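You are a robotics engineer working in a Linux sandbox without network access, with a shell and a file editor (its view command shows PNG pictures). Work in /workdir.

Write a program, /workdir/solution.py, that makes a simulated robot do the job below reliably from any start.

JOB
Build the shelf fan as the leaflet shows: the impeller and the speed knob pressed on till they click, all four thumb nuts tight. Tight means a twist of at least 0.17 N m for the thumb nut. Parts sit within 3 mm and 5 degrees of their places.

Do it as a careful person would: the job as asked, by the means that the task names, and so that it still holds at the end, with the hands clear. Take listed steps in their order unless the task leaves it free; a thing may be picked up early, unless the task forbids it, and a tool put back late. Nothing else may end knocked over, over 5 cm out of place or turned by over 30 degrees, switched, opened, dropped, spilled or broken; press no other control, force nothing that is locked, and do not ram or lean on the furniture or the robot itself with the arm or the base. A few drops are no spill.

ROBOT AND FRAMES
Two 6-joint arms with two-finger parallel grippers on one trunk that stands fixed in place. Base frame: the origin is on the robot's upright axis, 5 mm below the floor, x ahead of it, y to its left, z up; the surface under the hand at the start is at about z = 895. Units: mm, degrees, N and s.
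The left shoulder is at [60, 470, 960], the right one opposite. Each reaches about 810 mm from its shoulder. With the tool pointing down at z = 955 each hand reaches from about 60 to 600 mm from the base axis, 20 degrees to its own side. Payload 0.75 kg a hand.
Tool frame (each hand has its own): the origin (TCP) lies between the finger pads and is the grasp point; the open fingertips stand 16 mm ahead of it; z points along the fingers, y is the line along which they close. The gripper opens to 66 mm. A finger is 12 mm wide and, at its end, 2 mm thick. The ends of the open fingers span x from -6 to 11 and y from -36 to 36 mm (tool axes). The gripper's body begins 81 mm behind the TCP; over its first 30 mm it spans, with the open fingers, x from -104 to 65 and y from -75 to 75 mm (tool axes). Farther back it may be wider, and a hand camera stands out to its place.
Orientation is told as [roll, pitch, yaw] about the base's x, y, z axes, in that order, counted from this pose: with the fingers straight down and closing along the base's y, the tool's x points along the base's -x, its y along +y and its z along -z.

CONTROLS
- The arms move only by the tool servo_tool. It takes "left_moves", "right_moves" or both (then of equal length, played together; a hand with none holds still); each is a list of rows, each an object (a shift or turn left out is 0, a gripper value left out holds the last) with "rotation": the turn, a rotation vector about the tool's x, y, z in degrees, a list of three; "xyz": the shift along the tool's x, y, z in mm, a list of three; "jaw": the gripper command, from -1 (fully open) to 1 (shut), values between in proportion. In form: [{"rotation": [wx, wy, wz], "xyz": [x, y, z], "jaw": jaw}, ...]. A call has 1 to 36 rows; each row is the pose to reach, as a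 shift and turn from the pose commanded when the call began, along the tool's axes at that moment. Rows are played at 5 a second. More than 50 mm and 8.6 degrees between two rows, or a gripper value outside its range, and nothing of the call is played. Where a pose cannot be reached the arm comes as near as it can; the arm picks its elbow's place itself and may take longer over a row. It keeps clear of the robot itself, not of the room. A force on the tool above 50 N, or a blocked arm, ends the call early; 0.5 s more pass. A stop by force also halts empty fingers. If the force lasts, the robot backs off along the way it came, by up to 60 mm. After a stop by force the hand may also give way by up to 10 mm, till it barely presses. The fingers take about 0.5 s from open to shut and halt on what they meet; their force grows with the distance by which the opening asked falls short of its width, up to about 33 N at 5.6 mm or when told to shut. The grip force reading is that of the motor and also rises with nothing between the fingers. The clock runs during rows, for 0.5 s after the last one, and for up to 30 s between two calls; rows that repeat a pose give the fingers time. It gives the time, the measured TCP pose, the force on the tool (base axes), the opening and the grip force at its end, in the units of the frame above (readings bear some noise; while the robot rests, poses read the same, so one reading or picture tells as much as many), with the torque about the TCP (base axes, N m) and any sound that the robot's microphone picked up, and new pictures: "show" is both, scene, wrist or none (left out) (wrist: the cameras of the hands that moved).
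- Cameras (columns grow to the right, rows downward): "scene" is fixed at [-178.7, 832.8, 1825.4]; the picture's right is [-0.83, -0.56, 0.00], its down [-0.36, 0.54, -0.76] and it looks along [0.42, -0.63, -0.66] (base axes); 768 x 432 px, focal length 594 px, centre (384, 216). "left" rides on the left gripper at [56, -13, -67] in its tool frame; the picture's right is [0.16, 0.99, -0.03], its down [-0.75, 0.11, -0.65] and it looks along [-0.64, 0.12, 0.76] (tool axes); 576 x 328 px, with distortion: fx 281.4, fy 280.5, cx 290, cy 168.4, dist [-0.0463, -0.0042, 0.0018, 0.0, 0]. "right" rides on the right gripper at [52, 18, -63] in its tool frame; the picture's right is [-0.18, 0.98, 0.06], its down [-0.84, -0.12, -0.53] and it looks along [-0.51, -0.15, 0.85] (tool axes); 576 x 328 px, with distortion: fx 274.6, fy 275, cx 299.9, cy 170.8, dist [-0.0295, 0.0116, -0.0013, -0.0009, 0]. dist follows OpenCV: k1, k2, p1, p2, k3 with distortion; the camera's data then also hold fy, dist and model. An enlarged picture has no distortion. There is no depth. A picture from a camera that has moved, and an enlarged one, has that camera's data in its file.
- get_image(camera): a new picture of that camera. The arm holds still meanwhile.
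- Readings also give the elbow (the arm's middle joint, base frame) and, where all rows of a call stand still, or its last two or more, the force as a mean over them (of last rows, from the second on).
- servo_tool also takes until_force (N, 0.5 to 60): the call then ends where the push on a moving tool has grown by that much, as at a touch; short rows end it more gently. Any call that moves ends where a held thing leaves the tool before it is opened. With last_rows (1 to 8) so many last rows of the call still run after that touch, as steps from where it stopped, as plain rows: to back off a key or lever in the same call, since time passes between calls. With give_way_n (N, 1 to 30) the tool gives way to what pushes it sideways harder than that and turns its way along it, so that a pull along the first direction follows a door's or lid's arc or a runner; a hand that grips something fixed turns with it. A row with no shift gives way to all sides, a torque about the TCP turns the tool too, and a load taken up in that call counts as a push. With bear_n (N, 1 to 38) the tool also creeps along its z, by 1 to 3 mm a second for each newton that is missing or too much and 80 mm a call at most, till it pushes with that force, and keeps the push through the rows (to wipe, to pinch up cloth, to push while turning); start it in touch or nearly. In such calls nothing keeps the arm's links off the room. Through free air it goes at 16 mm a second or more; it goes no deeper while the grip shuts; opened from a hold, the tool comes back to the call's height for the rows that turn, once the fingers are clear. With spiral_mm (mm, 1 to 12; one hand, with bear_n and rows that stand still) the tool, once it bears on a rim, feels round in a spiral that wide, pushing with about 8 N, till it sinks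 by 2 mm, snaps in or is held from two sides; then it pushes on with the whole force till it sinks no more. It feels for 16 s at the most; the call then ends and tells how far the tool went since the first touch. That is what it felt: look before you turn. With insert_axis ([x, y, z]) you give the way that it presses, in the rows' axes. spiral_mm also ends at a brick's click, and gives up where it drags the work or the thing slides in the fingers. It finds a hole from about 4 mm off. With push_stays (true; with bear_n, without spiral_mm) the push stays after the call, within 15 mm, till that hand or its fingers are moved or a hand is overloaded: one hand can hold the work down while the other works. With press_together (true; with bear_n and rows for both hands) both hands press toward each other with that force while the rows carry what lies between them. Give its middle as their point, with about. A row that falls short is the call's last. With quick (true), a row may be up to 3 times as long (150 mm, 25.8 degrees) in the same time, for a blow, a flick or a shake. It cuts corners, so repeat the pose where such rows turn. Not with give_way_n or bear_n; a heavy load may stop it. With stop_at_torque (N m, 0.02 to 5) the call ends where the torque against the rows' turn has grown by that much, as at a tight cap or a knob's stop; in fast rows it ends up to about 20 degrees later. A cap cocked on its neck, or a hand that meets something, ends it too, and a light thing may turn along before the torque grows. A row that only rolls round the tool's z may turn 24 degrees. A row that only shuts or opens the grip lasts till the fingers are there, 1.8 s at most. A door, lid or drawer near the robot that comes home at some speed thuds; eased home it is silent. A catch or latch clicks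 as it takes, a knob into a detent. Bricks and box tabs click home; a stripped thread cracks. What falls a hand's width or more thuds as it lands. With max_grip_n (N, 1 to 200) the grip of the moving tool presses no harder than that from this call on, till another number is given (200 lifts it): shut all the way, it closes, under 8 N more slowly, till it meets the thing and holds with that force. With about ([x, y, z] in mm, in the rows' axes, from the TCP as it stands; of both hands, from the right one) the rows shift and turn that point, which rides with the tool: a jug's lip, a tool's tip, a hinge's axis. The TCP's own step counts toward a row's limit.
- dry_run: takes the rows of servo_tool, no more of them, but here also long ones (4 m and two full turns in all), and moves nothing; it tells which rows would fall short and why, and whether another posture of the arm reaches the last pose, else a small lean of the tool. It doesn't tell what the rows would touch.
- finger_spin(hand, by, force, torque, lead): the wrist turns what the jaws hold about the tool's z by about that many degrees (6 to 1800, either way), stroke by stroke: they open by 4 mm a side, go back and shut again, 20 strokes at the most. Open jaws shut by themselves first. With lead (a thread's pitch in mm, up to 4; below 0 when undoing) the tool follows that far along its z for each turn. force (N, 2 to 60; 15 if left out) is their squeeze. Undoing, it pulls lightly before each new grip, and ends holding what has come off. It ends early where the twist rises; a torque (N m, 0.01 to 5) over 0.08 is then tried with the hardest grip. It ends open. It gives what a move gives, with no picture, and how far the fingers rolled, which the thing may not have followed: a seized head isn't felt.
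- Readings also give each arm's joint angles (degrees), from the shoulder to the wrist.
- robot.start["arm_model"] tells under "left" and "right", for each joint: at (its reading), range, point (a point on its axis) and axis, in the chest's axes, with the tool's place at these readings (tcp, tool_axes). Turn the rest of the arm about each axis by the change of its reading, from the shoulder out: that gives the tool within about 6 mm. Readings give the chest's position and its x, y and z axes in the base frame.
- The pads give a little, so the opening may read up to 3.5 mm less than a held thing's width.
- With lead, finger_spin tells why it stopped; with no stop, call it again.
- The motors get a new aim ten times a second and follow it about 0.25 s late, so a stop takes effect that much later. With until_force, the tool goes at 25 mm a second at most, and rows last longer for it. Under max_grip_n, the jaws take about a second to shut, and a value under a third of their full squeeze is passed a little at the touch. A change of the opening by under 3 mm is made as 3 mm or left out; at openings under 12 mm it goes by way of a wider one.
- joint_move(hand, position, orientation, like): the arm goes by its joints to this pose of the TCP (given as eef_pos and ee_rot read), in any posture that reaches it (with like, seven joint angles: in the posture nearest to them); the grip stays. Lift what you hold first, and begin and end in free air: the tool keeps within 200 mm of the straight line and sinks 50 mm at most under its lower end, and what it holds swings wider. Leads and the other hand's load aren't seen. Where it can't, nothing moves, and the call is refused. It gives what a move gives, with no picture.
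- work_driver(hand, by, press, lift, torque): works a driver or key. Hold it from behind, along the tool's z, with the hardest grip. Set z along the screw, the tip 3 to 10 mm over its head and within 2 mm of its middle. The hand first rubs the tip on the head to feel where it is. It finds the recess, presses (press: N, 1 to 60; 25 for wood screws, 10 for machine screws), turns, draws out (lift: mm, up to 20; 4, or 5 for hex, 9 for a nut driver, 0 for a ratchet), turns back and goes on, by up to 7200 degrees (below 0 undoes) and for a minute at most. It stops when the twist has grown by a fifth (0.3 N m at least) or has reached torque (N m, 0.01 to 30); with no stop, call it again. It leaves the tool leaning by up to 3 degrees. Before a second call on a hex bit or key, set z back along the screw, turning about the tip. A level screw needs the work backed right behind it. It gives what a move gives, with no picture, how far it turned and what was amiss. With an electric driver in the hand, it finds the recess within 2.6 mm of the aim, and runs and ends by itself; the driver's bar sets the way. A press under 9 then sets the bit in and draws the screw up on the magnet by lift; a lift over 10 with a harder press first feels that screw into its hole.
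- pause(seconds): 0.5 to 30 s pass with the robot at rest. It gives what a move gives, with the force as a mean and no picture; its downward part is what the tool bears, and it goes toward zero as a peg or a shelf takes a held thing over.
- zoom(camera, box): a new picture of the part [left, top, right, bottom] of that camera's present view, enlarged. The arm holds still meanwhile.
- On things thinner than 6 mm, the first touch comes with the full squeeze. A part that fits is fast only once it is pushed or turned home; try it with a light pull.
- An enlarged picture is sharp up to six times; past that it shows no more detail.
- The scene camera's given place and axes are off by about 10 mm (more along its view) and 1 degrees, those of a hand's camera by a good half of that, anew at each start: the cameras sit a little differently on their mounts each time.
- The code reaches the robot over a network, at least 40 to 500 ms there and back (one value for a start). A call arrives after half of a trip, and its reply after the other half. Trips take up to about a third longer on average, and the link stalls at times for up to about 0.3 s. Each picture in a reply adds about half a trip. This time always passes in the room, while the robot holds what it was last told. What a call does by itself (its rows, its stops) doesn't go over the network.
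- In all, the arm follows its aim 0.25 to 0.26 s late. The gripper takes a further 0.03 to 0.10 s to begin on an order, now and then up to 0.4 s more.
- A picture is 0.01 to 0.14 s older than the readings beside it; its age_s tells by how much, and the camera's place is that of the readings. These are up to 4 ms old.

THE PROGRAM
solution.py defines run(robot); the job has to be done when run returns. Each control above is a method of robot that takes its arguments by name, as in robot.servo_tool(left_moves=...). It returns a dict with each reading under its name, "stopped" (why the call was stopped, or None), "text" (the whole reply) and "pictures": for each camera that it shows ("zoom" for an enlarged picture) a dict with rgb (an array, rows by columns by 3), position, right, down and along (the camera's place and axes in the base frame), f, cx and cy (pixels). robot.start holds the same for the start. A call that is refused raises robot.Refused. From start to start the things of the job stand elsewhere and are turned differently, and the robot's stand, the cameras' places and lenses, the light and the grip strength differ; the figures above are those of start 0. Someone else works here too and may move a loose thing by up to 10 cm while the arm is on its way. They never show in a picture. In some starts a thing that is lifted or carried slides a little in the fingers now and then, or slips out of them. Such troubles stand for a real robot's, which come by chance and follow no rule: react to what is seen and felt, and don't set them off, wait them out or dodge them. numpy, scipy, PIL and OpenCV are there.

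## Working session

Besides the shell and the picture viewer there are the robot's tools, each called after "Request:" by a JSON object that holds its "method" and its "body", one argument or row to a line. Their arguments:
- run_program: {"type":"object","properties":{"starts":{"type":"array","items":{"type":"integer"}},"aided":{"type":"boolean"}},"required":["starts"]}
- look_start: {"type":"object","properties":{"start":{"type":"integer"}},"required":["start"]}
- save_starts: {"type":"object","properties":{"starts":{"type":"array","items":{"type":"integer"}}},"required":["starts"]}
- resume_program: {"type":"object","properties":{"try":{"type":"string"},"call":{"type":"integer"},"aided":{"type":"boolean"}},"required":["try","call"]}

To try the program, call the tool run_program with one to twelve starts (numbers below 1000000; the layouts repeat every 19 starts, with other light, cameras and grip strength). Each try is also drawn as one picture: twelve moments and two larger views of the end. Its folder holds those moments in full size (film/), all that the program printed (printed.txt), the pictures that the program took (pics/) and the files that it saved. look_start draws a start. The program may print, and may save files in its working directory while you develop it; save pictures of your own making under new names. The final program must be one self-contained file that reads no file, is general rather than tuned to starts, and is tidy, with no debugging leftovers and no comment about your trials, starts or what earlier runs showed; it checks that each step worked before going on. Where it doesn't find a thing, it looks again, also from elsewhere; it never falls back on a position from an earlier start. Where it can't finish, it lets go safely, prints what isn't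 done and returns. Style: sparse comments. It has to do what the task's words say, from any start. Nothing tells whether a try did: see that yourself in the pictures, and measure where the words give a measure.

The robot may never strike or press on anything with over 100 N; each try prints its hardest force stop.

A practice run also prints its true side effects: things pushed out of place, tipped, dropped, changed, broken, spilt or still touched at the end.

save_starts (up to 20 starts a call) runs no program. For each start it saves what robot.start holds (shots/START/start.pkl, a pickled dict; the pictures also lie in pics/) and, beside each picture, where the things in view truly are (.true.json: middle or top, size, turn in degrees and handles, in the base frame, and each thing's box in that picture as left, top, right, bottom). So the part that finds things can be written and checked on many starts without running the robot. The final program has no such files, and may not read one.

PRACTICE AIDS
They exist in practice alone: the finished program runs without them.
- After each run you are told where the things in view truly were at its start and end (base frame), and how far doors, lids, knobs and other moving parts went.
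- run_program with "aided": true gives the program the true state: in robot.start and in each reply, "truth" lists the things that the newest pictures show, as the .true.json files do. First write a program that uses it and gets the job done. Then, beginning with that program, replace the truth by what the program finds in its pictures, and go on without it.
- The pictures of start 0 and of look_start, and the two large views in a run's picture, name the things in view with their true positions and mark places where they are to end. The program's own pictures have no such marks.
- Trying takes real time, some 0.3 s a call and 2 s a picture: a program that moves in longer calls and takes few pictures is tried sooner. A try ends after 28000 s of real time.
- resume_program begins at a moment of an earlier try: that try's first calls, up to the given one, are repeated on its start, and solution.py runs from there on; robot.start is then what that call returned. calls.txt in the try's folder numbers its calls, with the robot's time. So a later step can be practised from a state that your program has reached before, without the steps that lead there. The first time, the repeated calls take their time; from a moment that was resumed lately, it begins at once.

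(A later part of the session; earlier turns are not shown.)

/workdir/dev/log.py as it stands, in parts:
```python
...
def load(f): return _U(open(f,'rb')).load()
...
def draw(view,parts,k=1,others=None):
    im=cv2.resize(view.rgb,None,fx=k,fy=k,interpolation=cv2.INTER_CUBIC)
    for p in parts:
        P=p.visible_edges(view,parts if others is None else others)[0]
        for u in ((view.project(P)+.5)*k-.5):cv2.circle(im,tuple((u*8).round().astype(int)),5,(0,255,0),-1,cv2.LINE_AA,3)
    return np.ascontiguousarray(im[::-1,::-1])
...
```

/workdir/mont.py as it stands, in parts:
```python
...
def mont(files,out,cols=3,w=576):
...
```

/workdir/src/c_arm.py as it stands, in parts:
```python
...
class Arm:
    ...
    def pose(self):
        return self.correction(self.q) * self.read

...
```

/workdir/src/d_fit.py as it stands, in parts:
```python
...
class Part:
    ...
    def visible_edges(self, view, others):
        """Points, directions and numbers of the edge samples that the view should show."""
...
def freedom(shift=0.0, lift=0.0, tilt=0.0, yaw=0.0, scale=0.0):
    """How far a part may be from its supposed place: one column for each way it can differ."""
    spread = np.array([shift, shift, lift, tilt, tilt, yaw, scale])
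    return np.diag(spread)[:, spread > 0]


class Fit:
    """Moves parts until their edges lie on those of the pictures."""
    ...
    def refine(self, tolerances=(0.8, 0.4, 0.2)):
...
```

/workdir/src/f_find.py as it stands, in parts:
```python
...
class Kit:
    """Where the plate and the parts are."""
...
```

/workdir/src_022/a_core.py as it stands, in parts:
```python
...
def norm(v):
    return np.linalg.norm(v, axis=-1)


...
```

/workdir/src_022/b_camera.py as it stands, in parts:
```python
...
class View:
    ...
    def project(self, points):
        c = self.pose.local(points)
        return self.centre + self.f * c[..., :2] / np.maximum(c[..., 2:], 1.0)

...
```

```bash
cd /workdir && cat src/h_job.py
```

```text
# ---------------------------------------------------------------- the job

TWIST = 0.2  # N m; a nut is tight from 0.17


class Job:
    def __init__(self, robot):
        self.rig, self.seats = Rig(robot), []
        self.part = self.carried = None
        self.drawn_nearer = False

    @property
    def height(self):
        """The tool's height for crossing the bench."""
        return self.kit.board.pose.p[2] + 125

    @property
    def built(self):
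        return [self.kit.plate] + [seat.part for seat in self.seats if seat.part]

    @property
    def loose(self):
        return [part for part in self.kit.parts if part not in self.built]

    def nearer_arm(self, point):
        return min(self.rig.arms, key=lambda arm: norm(point - arm.chain.shoulder))

    def withdraw(self, arm):
        rest = Pose((260, 400 * arm.sign, self.height + 60), leaning(0, -20 * arm.sign))
        if norm(arm.pose.p - rest.p) > 30:
            arm.travel(rest, self.height)

    def reach(self, arm, pose, width=None):
        self.withdraw(self.rig.other(arm))
        arm.travel(arm.drawn_in(pose), self.height, width, 0.4 if self.carried else 1.0)

    # ------------------------------------------------------------ looking

    def get_bearings(self):
        views = survey(self.rig)
        self.rig.feel_friction()
        calibration = Calibration(self.rig.arms)
        calibration.fit(views)
        chart = Chart(views)
        kit = self.kit = Kit(chart)
        for shape in kit.CONTENTS:
            kit.find(chart, shape)
        for arm in self.rig.arms[::-1]:
            views += [self.look(arm, kit.plate.at((u, 0, 25)), 100, swing) for u, swing in ((0, -25), (-35, 25))]
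        fit = kit.adjust(views, calibration)
        note('adjust', fit.quality, kit.scale, [a.slack for a in self.rig.arms], [s.name for s in kit.CONTENTS if kit.missing(s)])
        self.planner = Planner(self.rig, kit)
        studs = sorted(FAN + CORNERS, key=lambda at: -kit.plate.at(np.r_[at, 0])[0])
        self.seats = [Seat(kit.plate, shape, at, *heights) for shape, places, heights in (
            (SPACER, studs, (PLATE_TOP, 3.4, STUD_TOP)),
            (FRAME, [FAN], (14.4, 15.4, STUD_TOP)),
            (IMPELLER, [FAN], (21.0, 22.8, 52.4)),
            (GUARD, [FAN], (52.4, 53.4, STUD_TOP)),
            (NUT, studs, (55.9, 60.9, STUD_TOP)),
            (KNOB, [SHAFT], (27.0, 29.0, SHAFT_TOP))) for at in places]

    def face(self, arm, point, radius, swing=0, lean=0):
        """Takes the camera to where it sees a ball round the point past the fingertips."""
        camera = self.rig.camera_mount(arm).p
        for slant in range(lean, 46, 5):
            R = leaning(slant, arm.azimuth(point) + swing)
            sight = R @ unit(TIP + X * (10 + radius / 4) - camera)
            distance = max(110 + radius, (point[2] - (R @ camera)[2] - self.height + 15) / sight[2])
            pose = Pose(point - R @ camera - distance * sight, R)
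            if arm.joints(pose) is not None:
                break
        self.reach(arm, pose, OPENING)

    def look(self, arm, point, radius, swing=0, lean=0):
        self.face(arm, point, radius, swing, lean)
        return self.rig.close_up(arm, point, radius)

    def inspect(self, part):
        """Looks closely at a loose part; says whether it is there."""
        arm, middle = self.nearer_arm(part.middle), part.middle
        views = [self.look(arm, middle, part.shape.radius + 14, swing, lean) for swing, lean in ((35, 20), (-15, 0))]
        fit = self.kit.locate(part, views)
        show('inspect', fit)
        keep('inspect', self, views, part, middle)
        return fit.quality > part.shape.seen

    def search(self, shape, near):
        """Looks for one more part of this shape, first near the point, then all over the bench."""
        kit = self.kit
        grid = [kit.board.at((u, v, 0)) for u in np.linspace(-1, 1, 7) * BOARD_HALF[0] for v in (-140, -10, 120)]
        for point in [kit.resting(near).p] + sorted(grid, key=lambda p: norm(p - near)):
            arm, views, known = self.nearer_arm(point), [], len(kit.parts)
            for swing in (35, -50):
                self.face(arm, point, 110, swing)
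                views.append(self.rig.picture(arm))
            keep('search', self, views, shape, point)
            for group in (views, views[:1], views[1:]):
                for rise in (0, 24, 54):
                    kit.find(Chart(group, point[:2] - 160, point[:2] + 160), shape, rise)
            note('search', point, [p.pose.p for p in kit.parts[known:]])
            for part in kit.parts[known:]:
                if not self.inspect(part):
                    kit.parts.remove(part)
            if len(kit.parts) > known:
                return

    def refit(self, part, view, free):
        """Corrects the part's pose by one more picture, if that shows it."""
        before = part.pose
        fit = Fit([part], free, [view], self.kit.parts).search(4).refine()
        show('refit', fit)
        note('   by', before.step_to(part.pose))
        if fit.quality < part.shape.seen:
            part.pose = before
        return part.pose is not before

    def glance(self, arm, part, lift=0.3):
        view = self.rig.close_up(arm, part.middle, part.shape.radius + 8)
        if not self.refit(part, view, freedom(1.2, lift, 0.1, 0.5)):
            raise Trouble(f"the {part.shape.name} is not where it was")

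    def is_seated(self, seat, part, rise):
        """Looks where the plate now is, and whether the part sits on its seat at about this height."""
        arm, found = min(self.rig.arms, key=lambda arm: norm(arm.pose.p - seat.pose.p)), False
        for swing in (0, -35, 35):
            inward, ahead = 0.6 * (self.kit.plate.at((-15, 0, 40)) - seat.pose.p), toward(arm.azimuth(seat.pose.p) + swing)
            view = self.look(arm, seat.pose.p + inward - ahead * max(0, inward @ ahead), 90, swing)
            part.pose = seat.pose.shifted(Z * rise)
            if self.kit.follow([other for other in self.built if other is not part] + [part], view):
                view, found = self.rig.close_up(arm, part.middle, part.shape.radius + 12), True
                seen, offset = self.refit(part, view, freedom(1, 1.5, 1, 0.5)), seat.pose.local(part.pose.p)
                note('seated?', seen, offset, part.pose.tilt)
                if seen and norm(offset[:2]) < 2.5 and offset[2] < rise + 2.5 and part.pose.tilt < 5:
                    return True
            arm = self.nearer_arm(seat.pose.p)
        if not found:
            raise Trouble("the wall plate is not where it was")
        return False

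    # ------------------------------------------------------------ handling

    def pick(self, plan):
        arm, part = plan.arm, plan.part
        self.reach(arm, plan.pick(max(26, part.shape.height - part.shape.grip_above + 5)), plan.opening)
        self.glance(arm, part)
        arm.settle(plan.pick(20), tolerance=2, level=8)
        for rise in (10, 3, 0):
            arm.nudge(plan.pick(rise))
        arm.settle(plan.pick(), tolerance=1)
        note('at pick', plan.pick().step_to(arm.pose), arm.force)
        if norm(arm.pose(TIP) - plan.pick()(TIP)) > 4:
            raise Trouble(f"the fingers did not get round the {part.shape.name}")
        hold = arm.pose.inverse() * part.pose
        arm.grip(0)
        self.carried, plan.hold = plan, hold.shifted(-Y * hold.p[1])
        arm.go(arm.drawn_in(plan.pick(25)), 10)
        self.feel_hold(plan)

    def holds(self, plan):
        plan.part.pose = plan.arm.pose * plan.hold
        return plan.arm.width > 3

    def feel_hold(self, plan):
        if not self.holds(plan):
            raise Trouble(f"the {plan.part.shape.name} is not in the fingers")

    def check_hold(self, plan):
        """Measures how the part sits in the fingers."""
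        arm, part = plan.arm, plan.part
        self.feel_hold(plan)
        view, before = self.rig.close_up(arm, part.middle, part.shape.radius + 8), part.pose
        near, far = (Fit([Part(part.shape, before, part.scale)], k * freedom(1, 1, 3, 1.5), [view]).search(4 * k).refine()
                     for k in (1, 3))
        fit = far if far.quality > near.quality + 0.03 else near
        show('hold', fit)
        note('   moved in hand', before.step_to(fit.parts[0].pose), arm.width, near.quality, far.quality)
        if fit.quality < part.shape.seen:
            raise Trouble(f"the {part.shape.name} sits badly in the fingers")
        part.pose = fit.parts[0].pose
        plan.hold = arm.pose.inverse() * part.pose

    def lower(self, plan):
        """Lowers the held part to its target, with a wiggle or two where it catches."""
        arm, shortfall, free, wiggles = plan.arm, 0.0, plan.arm.offset, 2 * (plan.depth > 0)
        while plan.risen > 0.8 and self.holds(plan):
            before = plan.risen
            aim = max(0.0, before - (3 if before > plan.depth - 4 or before < 5 else min(10, before - 2)))
            if shortfall < (12 if arm.force[2] < 6.5 else 1):
                arm.nudge(plan.place(aim), plan.hold.p)
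            elif wiggles and before > 2:
                arm.wiggle(plan.place(before), plan.hold.p)
                wiggles, shortfall = wiggles - 1, 4.0
                note('WIGGLE', before, plan.risen)
            else:
                break
            if plan.risen > (aim + before) / 2 or arm.force[2] > 6.5:
                shortfall += max(plan.risen - aim, 3 * (before < 2), 0.5)
            else:
                shortfall, free = 0.0, arm.offset
            note('  lower', aim, plan.target.pose.local(arm.pose(plan.hold.p)), arm.force, shortfall)
        arm.offset = free

    def put(self, plan):
        arm, part = plan.arm, plan.part
        hover = plan.depth + HOVER
        self.reach(arm, plan.place(hover + 12))
        for aside in [np.zeros(3)] * 2 + list(1.5 * toward(np.array([0, 120, 240]))):
            if plan.depth:
                self.check_hold(plan)
                if self.planner.clearance(arm, plan.place(), part) < -2.5:
                    raise Trouble(f"the {part.shape.name} has turned in the fingers")
            if plan.risen > hover + 8:
                arm.nudge(arm.drawn_in(plan.place(hover + 5)), plan.hold.p)
            plan.aside = aside
            arm.settle(plan.place(hover), plan.hold.p, 0.6 if plan.depth else 3, 3)
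            self.lower(plan)
            if plan.risen < max(2.0, plan.depth - 30) or not plan.depth:
                break
            note('BLOCKED', plan.risen)
            arm.go(plan.place(hover + 3), 8)
            arm.trim()
        else:
            raise Trouble(f"the {part.shape.name} does not go onto its seat")
        if arm.force[2] > 5:
            arm.go(arm.pose)
        self.holds(plan)
        arm.grip(part.width + 8)
        self.carried = None
        arm.go(arm.drawn_in(plan.place(max(hover, 15) + 8)), 10)

    def let_go(self):
        """Sets down what is held, and lifts the hands off the work."""
        plan = self.carried
        if plan:
            plan.arm.grip(0)
            if not self.holds(plan):
                plan.part.pose, self.carried = self.kit.resting(plan.part.middle, plan.part.pose.yaw), None
            elif self.planner.park(plan):
                self.put(plan)
            else:
                raise Trouble(f"there is no room to set the {plan.part.shape.name} down")
        for arm in self.rig.arms:
            if arm.pose.p[2] < self.height - 25:
                arm.go(arm.pose)
                arm.grip(arm.width + 8)
                arm.go(arm.drawn_in(arm.pose.shifted(Z * (self.height - arm.pose.p[2]))), 15)

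    # ------------------------------------------------------------ fastening

    def press(self, seat):
        """Pushes on the part's top with shut fingers till it clicks."""
        part, (arm, lean, low, high) = seat.part, self.planner.sweep(seat)
        R = seat.pose.R @ leaning(lean, (low + high) / 2)
        touch = Pose(part.at(Z * part.shape.height) - R @ (TIP + X * min(4, lean)), R)
        note('press', arm.side, lean, high - low)
        self.reach(arm, touch.shifted(Z * 12), 0)
        arm.settle(touch.shifted(Z * 4), tolerance=1)
        arm.nudge(touch)
        for _ in range(16):
            if self.rig.clicked or arm.force[2] > 42 or not arm.bear(-4 * Z):
                break
            note('  bear', touch.step_to(arm.pose), arm.force)
        arm.go(arm.pose)
        arm.go(arm.drawn_in(touch.shifted(Z * 20)), 10)
        if not self.rig.clicked:
            raise Trouble(f"the {part.shape.name} did not click")
        return True

    def screw(self, seat):
        """Runs the nut down stroke by stroke; says whether a slow turn in a fresh grip met the twist asked for."""
        def hand(by, lift=0.0):
            return arm.drawn_in(Pose(nut.pose.p + Z * lift, seat.pose.R) * grasp(nut, lean, high - by), 5)

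        def swing(poses, offset, **options):
            arm.offset = offset
            return self.rig.play({arm: arm.led(arm.track(poses + poses[-1:]))}, quick=True, **options)

        def twist(by, step, shift=0.0, **options):
            shares = np.linspace(0, 1, int(by / step) + 3)[1:]
            return swing([arm.pose.turned(-by * s * seat.pose.axis, nut.pose.p).shifted(shift * s) for s in shares],
                         forth, **options)

        nut, (arm, lean, low, high) = seat.part, self.planner.sweep(seat, 13)
        note('screw', arm.side, lean, high - low)
        # The loose board is kept from creeping; at the end of the arm's reach it is drawn a little nearer.
        outward, span = toward(arm.azimuth(nut.pose.p)), high - low
        drawing = span < 36 and not self.drawn_nearer
        home = nut.pose.p - 18 * outward * drawing
        # What the joints lag behind in the swings is learnt from stroke to stroke.
        back, forth = np.zeros((2, 6))
        turned, total, slow, firm = span / 2, 0.0, 0, 0
        self.reach(arm, hand(turned, 16), nut.width + 13)
        arm.settle(hand(turned, 8), tolerance=2, level=5)
        while total < 2900 and firm < 2 and (slow or not firm):
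            shares = np.linspace(1, 0, int(abs(turned) / 20) + 3)[1:]
            swing([hand(turned * s, 8 * s * (1 - s)) for s in shares], back)
            back = back + 0.6 * arm.strain
            arm.trim()
            before = nut.pose
            self.glance(arm, nut, 0.8)
            self.kit.move(before.step_to(nut.pose) * [1, 1, 0, 0, 0, 0], nut)
            creep = (nut.pose.p - home) @ outward
            if drawing and creep < 3:
                self.drawn_nearer = True
                return self.screw(seat)
            arm.settle(hand(0), tolerance=1.4)
            note('  at', hand(0).step_to(arm.pose)[:3], 'rise', seat.pose.local(nut.pose.p)[2], 'creep', creep, nut.pose.p - home, nut_yaw(nut))
            arm.grip(0)
            start, stroke = arm.pose, np.clip(span - 8, 12, 36) if slow else span
            through = twist(stroke, 2 if slow else 20, -Z - outward * np.clip(0.5 * creep, -3, 3) * (not slow),
                            stop_at_torque=TWIST if slow else 0.7 * TWIST)
            note('  stroke', slow, through, 'turned', turn_vector(start.R @ arm.pose.R.T)[2], arm.force, arm.torque, arm.width)
            if slow and not through and arm.width > 3:
                twist(8, 2)
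                firm += 1
                note('  last', arm.torque)
            turned = wrap(heading(start.R[:, 1]) - heading(arm.pose.R[:, 1]) - stroke / 2) + stroke / 2
            held = arm.pose(TIP)
            arm.grip(nut.width + 13)
            note('  spring', arm.pose(TIP) - held, forth, back)
            forth = forth + 0.5 * arm.strain * (through and not slow)
            slow, total = max(slow - 1, 0) if through else 3, total + max(turned, 20)
        arm.go(arm.drawn_in(arm.pose.shifted(Z * 25)), 10)
        return firm > 0

    # ------------------------------------------------------------ the leaflet's steps

    def next_plan(self, seat):
        """The move that brings a part onto the seat, or nearer to it, or clears the way for it."""
        def on_hand():
            return [part for part in self.loose if part.shape is seat.shape]

        planner = self.planner
        if not on_hand():
            self.search(seat.shape, max(self.loose + [self.kit.board], key=lambda part: part.shape.height).middle)
        if not on_hand():
            raise Missing(f"a {seat.shape.name} was not found")
        plan = cheapest(planner.direct(part, seat) for part in on_hand())
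        part = self.part = plan.part if plan else min(on_hand(), key=lambda part: part.middle[0])
        if not self.inspect(part):
            raise Trouble(f"the {part.shape.name} is not where it was")
        plan = planner.towards(part, seat)
        for other in sorted(self.loose, key=lambda other: other.distance(part.middle)):
            if not plan and other is not part and other.distance(part.middle) < 100:
                self.part = other
                plan = self.inspect(other) and planner.aside(other, part.middle)
        plan = plan or planner.aside(part)
        if not plan:
            raise Trouble(f"no hand gets at the {part.shape.name}")
        note('PLAN', plan.part.shape.name, plan.arm.side, 'lean', 180 - plan.hold.tilt, 'cost', plan.cost, type(plan.target).__name__, plan.target.pose.p, plan.lie.p[2])
        return plan

    def advance(self, seat):
        if not seat.part:
            plan = self.next_plan(seat)
            self.part = plan.part
            self.pick(plan)
            self.rig.clicked = False
            if plan.target is not seat:
                self.check_hold(plan)
            self.put(plan)
            if plan.target is not seat:
                return
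            if not self.is_seated(seat, plan.part, seat.loose):
                raise Trouble(f"the {seat.shape.name} is not on its seat")
            seat.part = plan.part
        if seat.shape in (IMPELLER, KNOB, NUT):
            fast = self.screw(seat) if seat.shape is NUT else self.press(seat)
            if not self.is_seated(seat, seat.part, 0):
                raise Trouble(f"the {seat.shape.name} is not home")
            if not fast:
                print("A thumb nut is home, but the pads slipped before its twist could be measured.")
        seat.done = True

    def recover(self, seat):
        """Frees the hands and finds out where the last part has got to."""
        self.let_go()
        part = self.part
        if not part:
            return
        place, offset = part.pose, seat.pose.local(part.pose.p)
        if part.shape is seat.shape and norm(offset[:2]) < 15:
            if self.is_seated(seat, part, np.clip(offset[2], 0, seat.loose) if seat.part else seat.loose):
                seat.part = part
                return
        part.pose, seat.part, self.part = place, None, None
        self.kit.failures.append(part.middle)
        if self.kit.given_up(part) or not self.inspect(part):
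            self.kit.parts.remove(part)
            self.search(part.shape, place.p)

    def fill(self, seat):
        trouble = None
        for _ in range(12):
            try:
                if trouble:
                    self.recover(seat)
                trouble = None
                self.advance(seat)
            except Missing:
                raise
            except Trouble as error:
                trouble = error
                print(f"Trying again: {trouble}.")
                note('TROUBLE', trouble)
            if seat.done:
                return
        raise Trouble(f"the {seat.shape.name} could not be fitted")

    def build(self):
        if not self.seats:
            self.get_bearings()
        for seat in self.seats:
            if not seat.done:
                checkpoint(self)
                self.fill(seat)

    def finish(self):
        if self.seats:
            self.let_go()
            for arm in self.rig.arms:
                self.withdraw(arm)


def run(robot):
    job = Job(robot)
    for stage in (job.build, job.finish):
        try:
            stage()
        except (Trouble, robot.Refused) as trouble:
            print(f"Stopped: {trouble}.")
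    left = [seat.shape.name for seat in job.seats if not seat.done] if job.seats else ["all parts"]
    print("Not fitted: " + ", ".join(left) + "." if left else "The fan is built.")
```

```bash
cd /workdir && cat dev/log.py dev/drop.py mk.sh sm.sh nt.sh dr.sh t_search.py env.py; ls runs | tail -20
```

```text
import pickle as _pk, time as _time, os as _os, copy as _copy
np.set_printoptions(precision=2,suppress=True,linewidth=200)
_NF=None
def nprint(*a,**k):
    global _NF
    if 'LOG' not in globals():return print(*a)
    _NF=_NF or open('notes.txt','w');print(*a,file=_NF,flush=True)
class Log:
    def __init__(s,robot):
        s.r=robot;s.log=[];s.Refused=robot.Refused;s.start=robot.start;s.truth=robot.start.get('truth',[]);s.t=0
    def __getattr__(s,n):
        if n.startswith('__'):raise AttributeError(n)
        def f(**k):
            d=getattr(s.r,n)(**k)
            if 'truth' in d:s.truth=d['truth']
            s.t=d.get('time_s',s.t)
            if s.t>LIMIT:raise SystemExit('dev time limit')
            s.log.append((n,k,{a:b for a,b in d.items() if a!='pictures'}))
            if n not in('zoom','get_image'):
                for l in d['text'].split('\n'):
                    if not l.startswith(('time_s','left_','right_','chest')) and 'joints allow' not in l and 'as a mean' not in l and 'stops so far' not in l and 'torque grew' not in l:nprint('   >>',len(s.log),l)
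            return d
        return f
    def save(s): _pk.dump(({a:b for a,b in s.start.items() if a!='pictures'},s.log),open('log.pkl','wb'))
def thing(n): return [t for t in LOG.truth if t['name'].endswith(n)]
class _P(_pk.Pickler):
    def persistent_id(s,o):
        if isinstance(o,Log):return 'LOG'
        if isinstance(o,Shape):return [k for k,v in globals().items() if v is o][0]
        if (isinstance(o,type) or callable(o)) and globals().get(getattr(o,'__name__',''),None) is o and getattr(o,'__module__','')==Pose.__module__:return o.__name__
class _U(_pk.Unpickler):
    def persistent_load(s,n): return globals().get(n)
def dump(o,f):
    with open(f,'wb') as g:_P(g).dump(o)
def load(f): return _U(open(f,'rb')).load()
real_run=run
def main(robot): real_run(robot)
def run(robot):
    global LOG
    LOG=Log(robot)
    try: main(LOG)
    finally: LOG.save();note('END')
def checkpoint(job):
    n=len(LOG.log)+globals().get('BASE',0);note('=== seat',sum(s.done for s in job.seats),'call',n);h=job.planner.hands;job.planner.hands={};dump(job,'job_%d.pkl'%n);job.planner.hands=h
def note(*a):nprint('%4d %5.0f'%(len(LOG.log),LOG.t) if 'LOG' in globals() else '',*[round(float(x),2) if isinstance(x,(float,np.floating)) else x for x in a],flush=True)
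def draw(view,parts,k=1,others=None):
    im=cv2.resize(view.rgb,None,fx=k,fy=k,interpolation=cv2.INTER_CUBIC)
    for p in parts:
        P=p.visible_edges(view,parts if others is None else others)[0]
        for u in ((view.project(P)+.5)*k-.5):cv2.circle(im,tuple((u*8).round().astype(int)),5,(0,255,0),-1,cv2.LINE_AA,3)
    return np.ascontiguousarray(im[::-1,::-1])
def show(tag,fit):
    note(tag,fit.parts[0].shape.name,'q',fit.quality,'ev',fit.evidence,fit.parts[0].pose.p,'tilt',fit.parts[0].pose.tilt,'wob',np.abs(fit.wobble).max())
    if 'LOG' not in globals():return
    for i,v in enumerate(fit.views[:2]):cv2.imwrite('d%04d_%s%d.jpg'%(len(LOG.log),tag,i),draw(v,fit.parts,1,fit.others)[...,::-1])
LIMIT=2600
def nut_yaw(nut):
    T=[t for t in thing('nut') if norm(np.array(t['centre'])-nut.middle)<25]
    return T[0]['yaw'] if T else ''

_vi=View.__init__
def _vinit(s,*a):
    _vi(s,*a);s.truth=LOG.truth if 'LOG' in globals() else []
View.__init__=_vinit
KEEP=[0]
def keep(tag,job,views,what,point):
    if 'LOG' not in globals():return
    name=(what.shape if tag=='inspect' else what).name
    T={tuple(t['centre'])+(t['tilt'],) for v in views for t in v.truth if t['name'].endswith(name) and all(norm(p.middle-t['centre'])>9 for p in job.kit.parts if p is not what and p.shape.name==name)}
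    if T and (KEEP[0] or tag=='search'):note('   true',sorted(T))
    if tag=='search' or KEEP[0]:
        h=job.planner.hands;job.planner.hands={};dump((job,views,what,point),'%s_%d.pkl'%(tag,len(LOG.log)));job.planner.hands=h
    KEEP[0]=max(0,KEEP[0]-1)

# practice only: let parts go in mid-carry, to exercise the recovery
DROPS={}
_rng=np.random.default_rng()
_put=Job.put;_reach=Job.reach
def put(job,plan):
    n=sum(s.done for s in job.seats);want=WANT.get(plan.part.shape.name,0)
    job.drop=DROPS.get(n,0)<want and (plan.depth>0 or _rng.random()<0.25)
    if job.drop:DROPS[n]=DROPS.get(n,0)+1
    return _put(job,plan)
def reach(job,arm,pose,width=None):
    if not getattr(job,'drop',False):return _reach(job,arm,pose,width)
    job.drop=False;job.withdraw(job.rig.other(arm))
    track=arm.led(arm.route(arm.drawn_in(pose),job.height,0.4));k=int(len(track)*_rng.uniform(0.25,0.85))+2
    if k>30:job.rig.play({arm:track[:k-20]});track=track[k-20:];k=20
    servo=job.rig.servo
    def s(rows,**o):
        rows[arm][-1]['jaw']=jaw(arm.width+7);return servo(rows,**o)
    job.rig.servo=s;job.rig.play({arm:track[:k]});del job.rig.servo
    KEEP[0]=3
    note('DROP',job.carried.part.shape.name,(arm.pose*job.carried.hold).p,'plate',job.kit.plate.pose.local((arm.pose*job.carried.hold).p))
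    raise Trouble('dropped for practice')
Job.put=put;Job.reach=reach
_fill=Job.fill
def fill(job,seat):
    job.deadline=LOG.t+SEAT_LIMIT
    try:_fill(job,seat)
    except Trouble as e:
        note('GAVE UP',e)
        if seat.shape not in Kit.COLOURS:raise
        job.deadline=1e9;job.let_go();seat.done=True
        if job.part in job.kit.parts:job.kit.parts.remove(job.part)
        job.part=None
_face=Job.face
def face(job,*a,**k):
    if LOG.t>getattr(job,'deadline',1e9):raise Missing('seat time limit')
    return _face(job,*a,**k)
Job.fill=fill;Job.face=face
_seated=Job.is_seated
Job.screw=lambda job,seat:True
Job.is_seated=lambda job,seat,part,rise:True if seat.shape is NUT and rise==0 else _seated(job,seat,part,rise)
# bash mk.sh            -> whole job with logging ; bash mk.sh TRY CALL -> resume from a checkpoint
cat src/*.py dev/log.py > solution.py
if [ -n "$2" ]; then cat >> solution.py <<F
BASE=$2
_Job=Job
def main(robot):
    global Job
    job=load('/workdir/runs/$1/job_$2.pkl');job.rig.robot=robot
    n=sum(s.done for s in job.seats);job.seats=job.seats[:n+${3:-12}]
    init=_Job.__init__;_Job.__init__=lambda s,r:s.__dict__.update(job.__dict__)
    real_run(robot)
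F
fi
# summary of a run's notes: bash sm.sh 022 [pattern]
for d in runs/$1_start*; do echo "## $d $(grep END $d/notes.txt) $(grep adjust $d/notes.txt | sed 's/.*\] \[/[/')"; grep -E "${2:-TROUBLE|BLOCKED|WIGGLE|>>|seated\? False|search}" $d/notes.txt | grep -v "heard: snap" | cut -c1-${3:-130} | sed 's/  */ /g' | head -${4:-14}; done
awk -v a=$2 -v b=$3 '($1>=a && $1<=b && $1!=">>") || ($1==">>" && $2>=a && $2<=b)' runs/$1/notes.txt | grep -vE "${4:-zzzz}" | sed -E 's/  */ /g' | cut -c1-150
for d in "$@"; do echo "## $d"; grep -E "DROP|true|search|inspect|GAVE|TROUBLE|===|PLAN|BLOCKED|seated\? F" runs/$d/notes.txt | grep -v "for practice" | sed -E 's/  */ /g; s/ wob.*//; s/([0-9]{2,})\.[0-9]*/\1/g; s/^ ?([0-9]+) [0-9]+/\1/; s/ cost [0-9.]+//; s/array//;s/thumb //;s/speed //' | awk '/DROP/{p=1} /===/{p=0} p||/TROUBLE|GAVE/' | cut -c1-100; done
exec(open('env.py').read())
import re
def truth(job,views,shape):
    T={tuple(t['centre']):t for v in views for t in v.truth}
    P=[t for t in T.values() if t['name']=='wall plate']
    off=job.kit.plate.pose.p-(P[0]['centre'][:2]+P[0]['foot_top_z'][:1]) if P else 0
    return [(np.array(c)+off,t['tilt']) for c,t in T.items() if t['name'].endswith(shape.name) and all(norm(p.middle-c)>14 for p in job.kit.all(shape))]
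def files(pat):return sorted(glob.glob(f'runs/{pat}/search_*.pkl'),key=lambda f:(f.split('/')[1],int(re.findall(r'\d+',f)[-1])))
if __name__=='__main__':
  ims=[]
  for f in sys.argv[1:]:
    job,views,shape,point=load(f'runs/{f}.pkl');T=truth(job,views,shape)
    for v in views:
        im=v.rgb.copy()
        for c,_ in T:cv2.circle(im,tuple(v.project(c).astype(int)),28,(0,255,0),1)
        n='/tmp/s%d.jpg'%len(ims);cv2.imwrite(n,im[::-1,::-1,::-1]);ims.append(n)
  mont(ims,'pics/m.png',4,400)
import glob,pickle,time,sys,json
for _f in sorted(glob.glob('/workdir/src/*.py'))+['/workdir/dev/log.py']:exec(compile(open(_f).read(),_f,'exec'))
from mont import mont
View.other_tool=Pose()
013_start4
014_start4
014_start7
015_start7
016_start7
017_start7
018_start7
019_start7
021_start42
021_start43
021_start52
021_start56
022_start62
022_start66
022_start71
022_start75
023_start59
023_start60
023_start69
023_start74
```

```bash
cd /workdir && cat ed.py && ls runs/023_*/search_*.pkl | wc -l && ls runs/023_*/inspect_*.pkl | wc -l && cat > t_col.py <<'E'
exec(open('t_search.py').read().split("if __name__")[0])
def coloured(kit,part,views):
    shares=[]
    for view in views:
        P=part.visible_edges(view,kit.parts)[0]
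        P=part.middle+0.7*(P-part.middle)
        x,y=np.clip(view.project(P).round().astype(int),0,view.size-1).T
        shares+=list(kit.COLOURS[part.shape](view.rgb[y,x].astype(np.float32)))
    return np.sum(shares)/(len(shares)+1)
F=sorted(glob.glob('runs/023_*/inspect_*.pkl'),key=lambda f:(f.split('/')[1],int(re.findall(r'\d+',f)[-1])))
for f in F:
    job,views,part,point=load(f)
    if part.shape not in Kit.COLOURS:continue
    T={tuple(t['centre']):t for v in views for t in v.truth if t['name'].endswith(part.shape.name)}
    c=min(T,key=lambda c:norm(part.middle-c),default=None)
    fit=Fit([Part(part.shape,part.pose,part.scale)],freedom(.1,.1),views,[p for p in job.kit.parts if p is not part]).refine((0.2,))
    print(f[14:-4],part.shape.name[-6:],'q %.2f ev %.0f col %.2f'%(fit.quality,fit.evidence,coloured(job.kit,part,views)),'tilt %.0f'%part.pose.tilt,'d %.0f tt %.0f'%(norm(part.middle-c),T[c]['tilt']) if c else None)
E
python t_col.py
```

```text
def sub(f,a,b):
    f='/workdir/'+f;s=open(f).read();assert s.count(a)==1,(f,a,s.count(a));open(f,'w').write(s.replace(a,b))
83
45
59/inspect_91 spacer q 0.24 ev 10 col 0.00 tilt 47 d 91 tt 0
59/inspect_179 spacer q 0.65 ev 29 col 0.98 tilt 90 d 4 tt 90
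59/inspect_183 spacer q 0.66 ev 29 col 0.98 tilt 90 d 5 tt 90
59/inspect_205 spacer q 0.74 ev 38 col 0.99 tilt 0 d 5 tt 180
59/inspect_269 spacer q 0.74 ev 29 col 0.98 tilt 0 d 6 tt 0
59/inspect_277 spacer q 0.74 ev 38 col 0.99 tilt 0 d 7 tt 0
59/inspect_359 spacer q 0.09 ev 4 col 0.00 tilt 89 d 22 tt 0
59/inspect_367 spacer q 0.72 ev 25 col 0.99 tilt 0 d 8 tt 180
59/inspect_660 mb nut q 0.18 ev 7 col 0.00 tilt 59 d 22 tt 40
59/inspect_668 mb nut q 0.25 ev 9 col 0.67 tilt 55 d 8 tt 40
59/inspect_731 mb nut q 0.10 ev 1 col 0.29 tilt 0 d 30 tt 0
59/inspect_739 mb nut q 0.07 ev 2 col 0.05 tilt 0 d 34 tt 0
59/inspect_800 mb nut q 0.42 ev 1 col 0.00 tilt 38 d 102 tt 0
59/inspect_808 mb nut q 0.41 ev 15 col 0.52 tilt 116 d 10 tt 0
59/inspect_896 mb nut q 0.26 ev 8 col 0.00 tilt 63 d 33 tt 114
59/inspect_904 mb nut q 0.54 ev 17 col 0.99 tilt 113 d 7 tt 114
60/inspect_94 spacer q 0.76 ev 32 col 0.90 tilt 0 d 1 tt 0
60/inspect_98 spacer q 0.76 ev 32 col 0.89 tilt 0 d 2 tt 0
60/inspect_128 spacer q 0.74 ev 38 col 0.85 tilt 0 d 4 tt 0
60/inspect_165 spacer q 0.34 ev 9 col 0.00 tilt 90 d 37 tt 0
60/inspect_173 spacer q 0.38 ev 11 col 0.17 tilt 54 d 56 tt 0
60/inspect_325 spacer q 0.21 ev 1 col 0.00 tilt 0 d 35 tt 0
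69/inspect_72 spacer q 0.17 ev 8 col 0.00 tilt 13 d 85 tt 180
69/inspect_80 spacer q 0.76 ev 32 col 0.99 tilt 0 d 2 tt 180
69/inspect_151 spacer q 0.09 ev 5 col 0.00 tilt 0 d 16 tt 0
69/inspect_219 spacer q 0.74 ev 31 col 0.97 tilt 0 d 2 tt 180
69/inspect_223 spacer q 0.74 ev 31 col 0.98 tilt 0 d 2 tt 180
69/inspect_256 spacer q 0.77 ev 32 col 0.99 tilt 0 d 2 tt 180
69/inspect_269 spacer q 0.79 ev 40 col 0.98 tilt 1 d 5 tt 180
69/inspect_273 spacer q 0.75 ev 31 col 0.97 tilt 0 d 2 tt 180
69/inspect_317 spacer q 0.75 ev 33 col 0.96 tilt 0 d 4 tt 180
69/inspect_557 mb nut q 0.08 ev 3 col 0.04 tilt 0 d 21 tt 0
69/inspect_649 mb nut q 0.00 ev 0 col 0.00 tilt 0 d 70 tt 0
69/inspect_657 mb nut q 0.64 ev 26 col 0.61 tilt 0 d 3 tt 0
69/inspect_705 mb nut q 0.02 ev 1 col 0.00 tilt 0 d 43 tt 180
69/inspect_822 mb nut q 0.09 ev 3 col 0.00 tilt 0 d 22 tt 0
69/inspect_830 mb nut q 0.43 ev 4 col 0.45 tilt 0 d 61 tt 0
74/inspect_73 spacer q 0.14 ev 4 col 0.00 tilt 12 d 70 tt 180
74/inspect_81 spacer q 0.73 ev 38 col 0.96 tilt 0 d 8 tt 180
74/inspect_170 spacer q 0.22 ev 7 col 0.00 tilt 90 d 25 tt 0
74/inspect_178 spacer q 0.68 ev 31 col 1.00 tilt 0 d 8 tt 0
74/inspect_229 spacer q 0.08 ev 4 col 0.50 tilt 85 d 4 tt 0
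74/inspect_237 spacer q 0.73 ev 38 col 0.97 tilt 0 d 7 tt 0
74/inspect_294 spacer q 0.15 ev 6 col 0.00 tilt 89 d 42 tt 179
74/inspect_302 spacer q 0.28 ev 12 col 0.27 tilt 84 d 19 tt 0
```

```bash
cd /workdir && cat > t_insp.py <<'E'
exec(open('t_search.py').read().split("if __name__")[0])
ims=[]
for f in sys.argv[1:]:
    job,views,part,point=load(f'runs/{f}.pkl')
    for v in views:
        im=draw(v,[part],1,job.kit.parts);cv2.putText(im,f[9:],(5,25),0,0.9,(255,0,0),2)
        n='/tmp/s%d.jpg'%len(ims);cv2.imwrite(n,im[...,::-1]);ims.append(n)
mont(ims,'pics/m.png',4,380)
E
python t_insp.py 023_start59/inspect_{668,808,731} 023_start69/inspect_{657,830} 023_start74/inspect_{229,302} 023_start60/inspect_173
```

```text
(no output)
```

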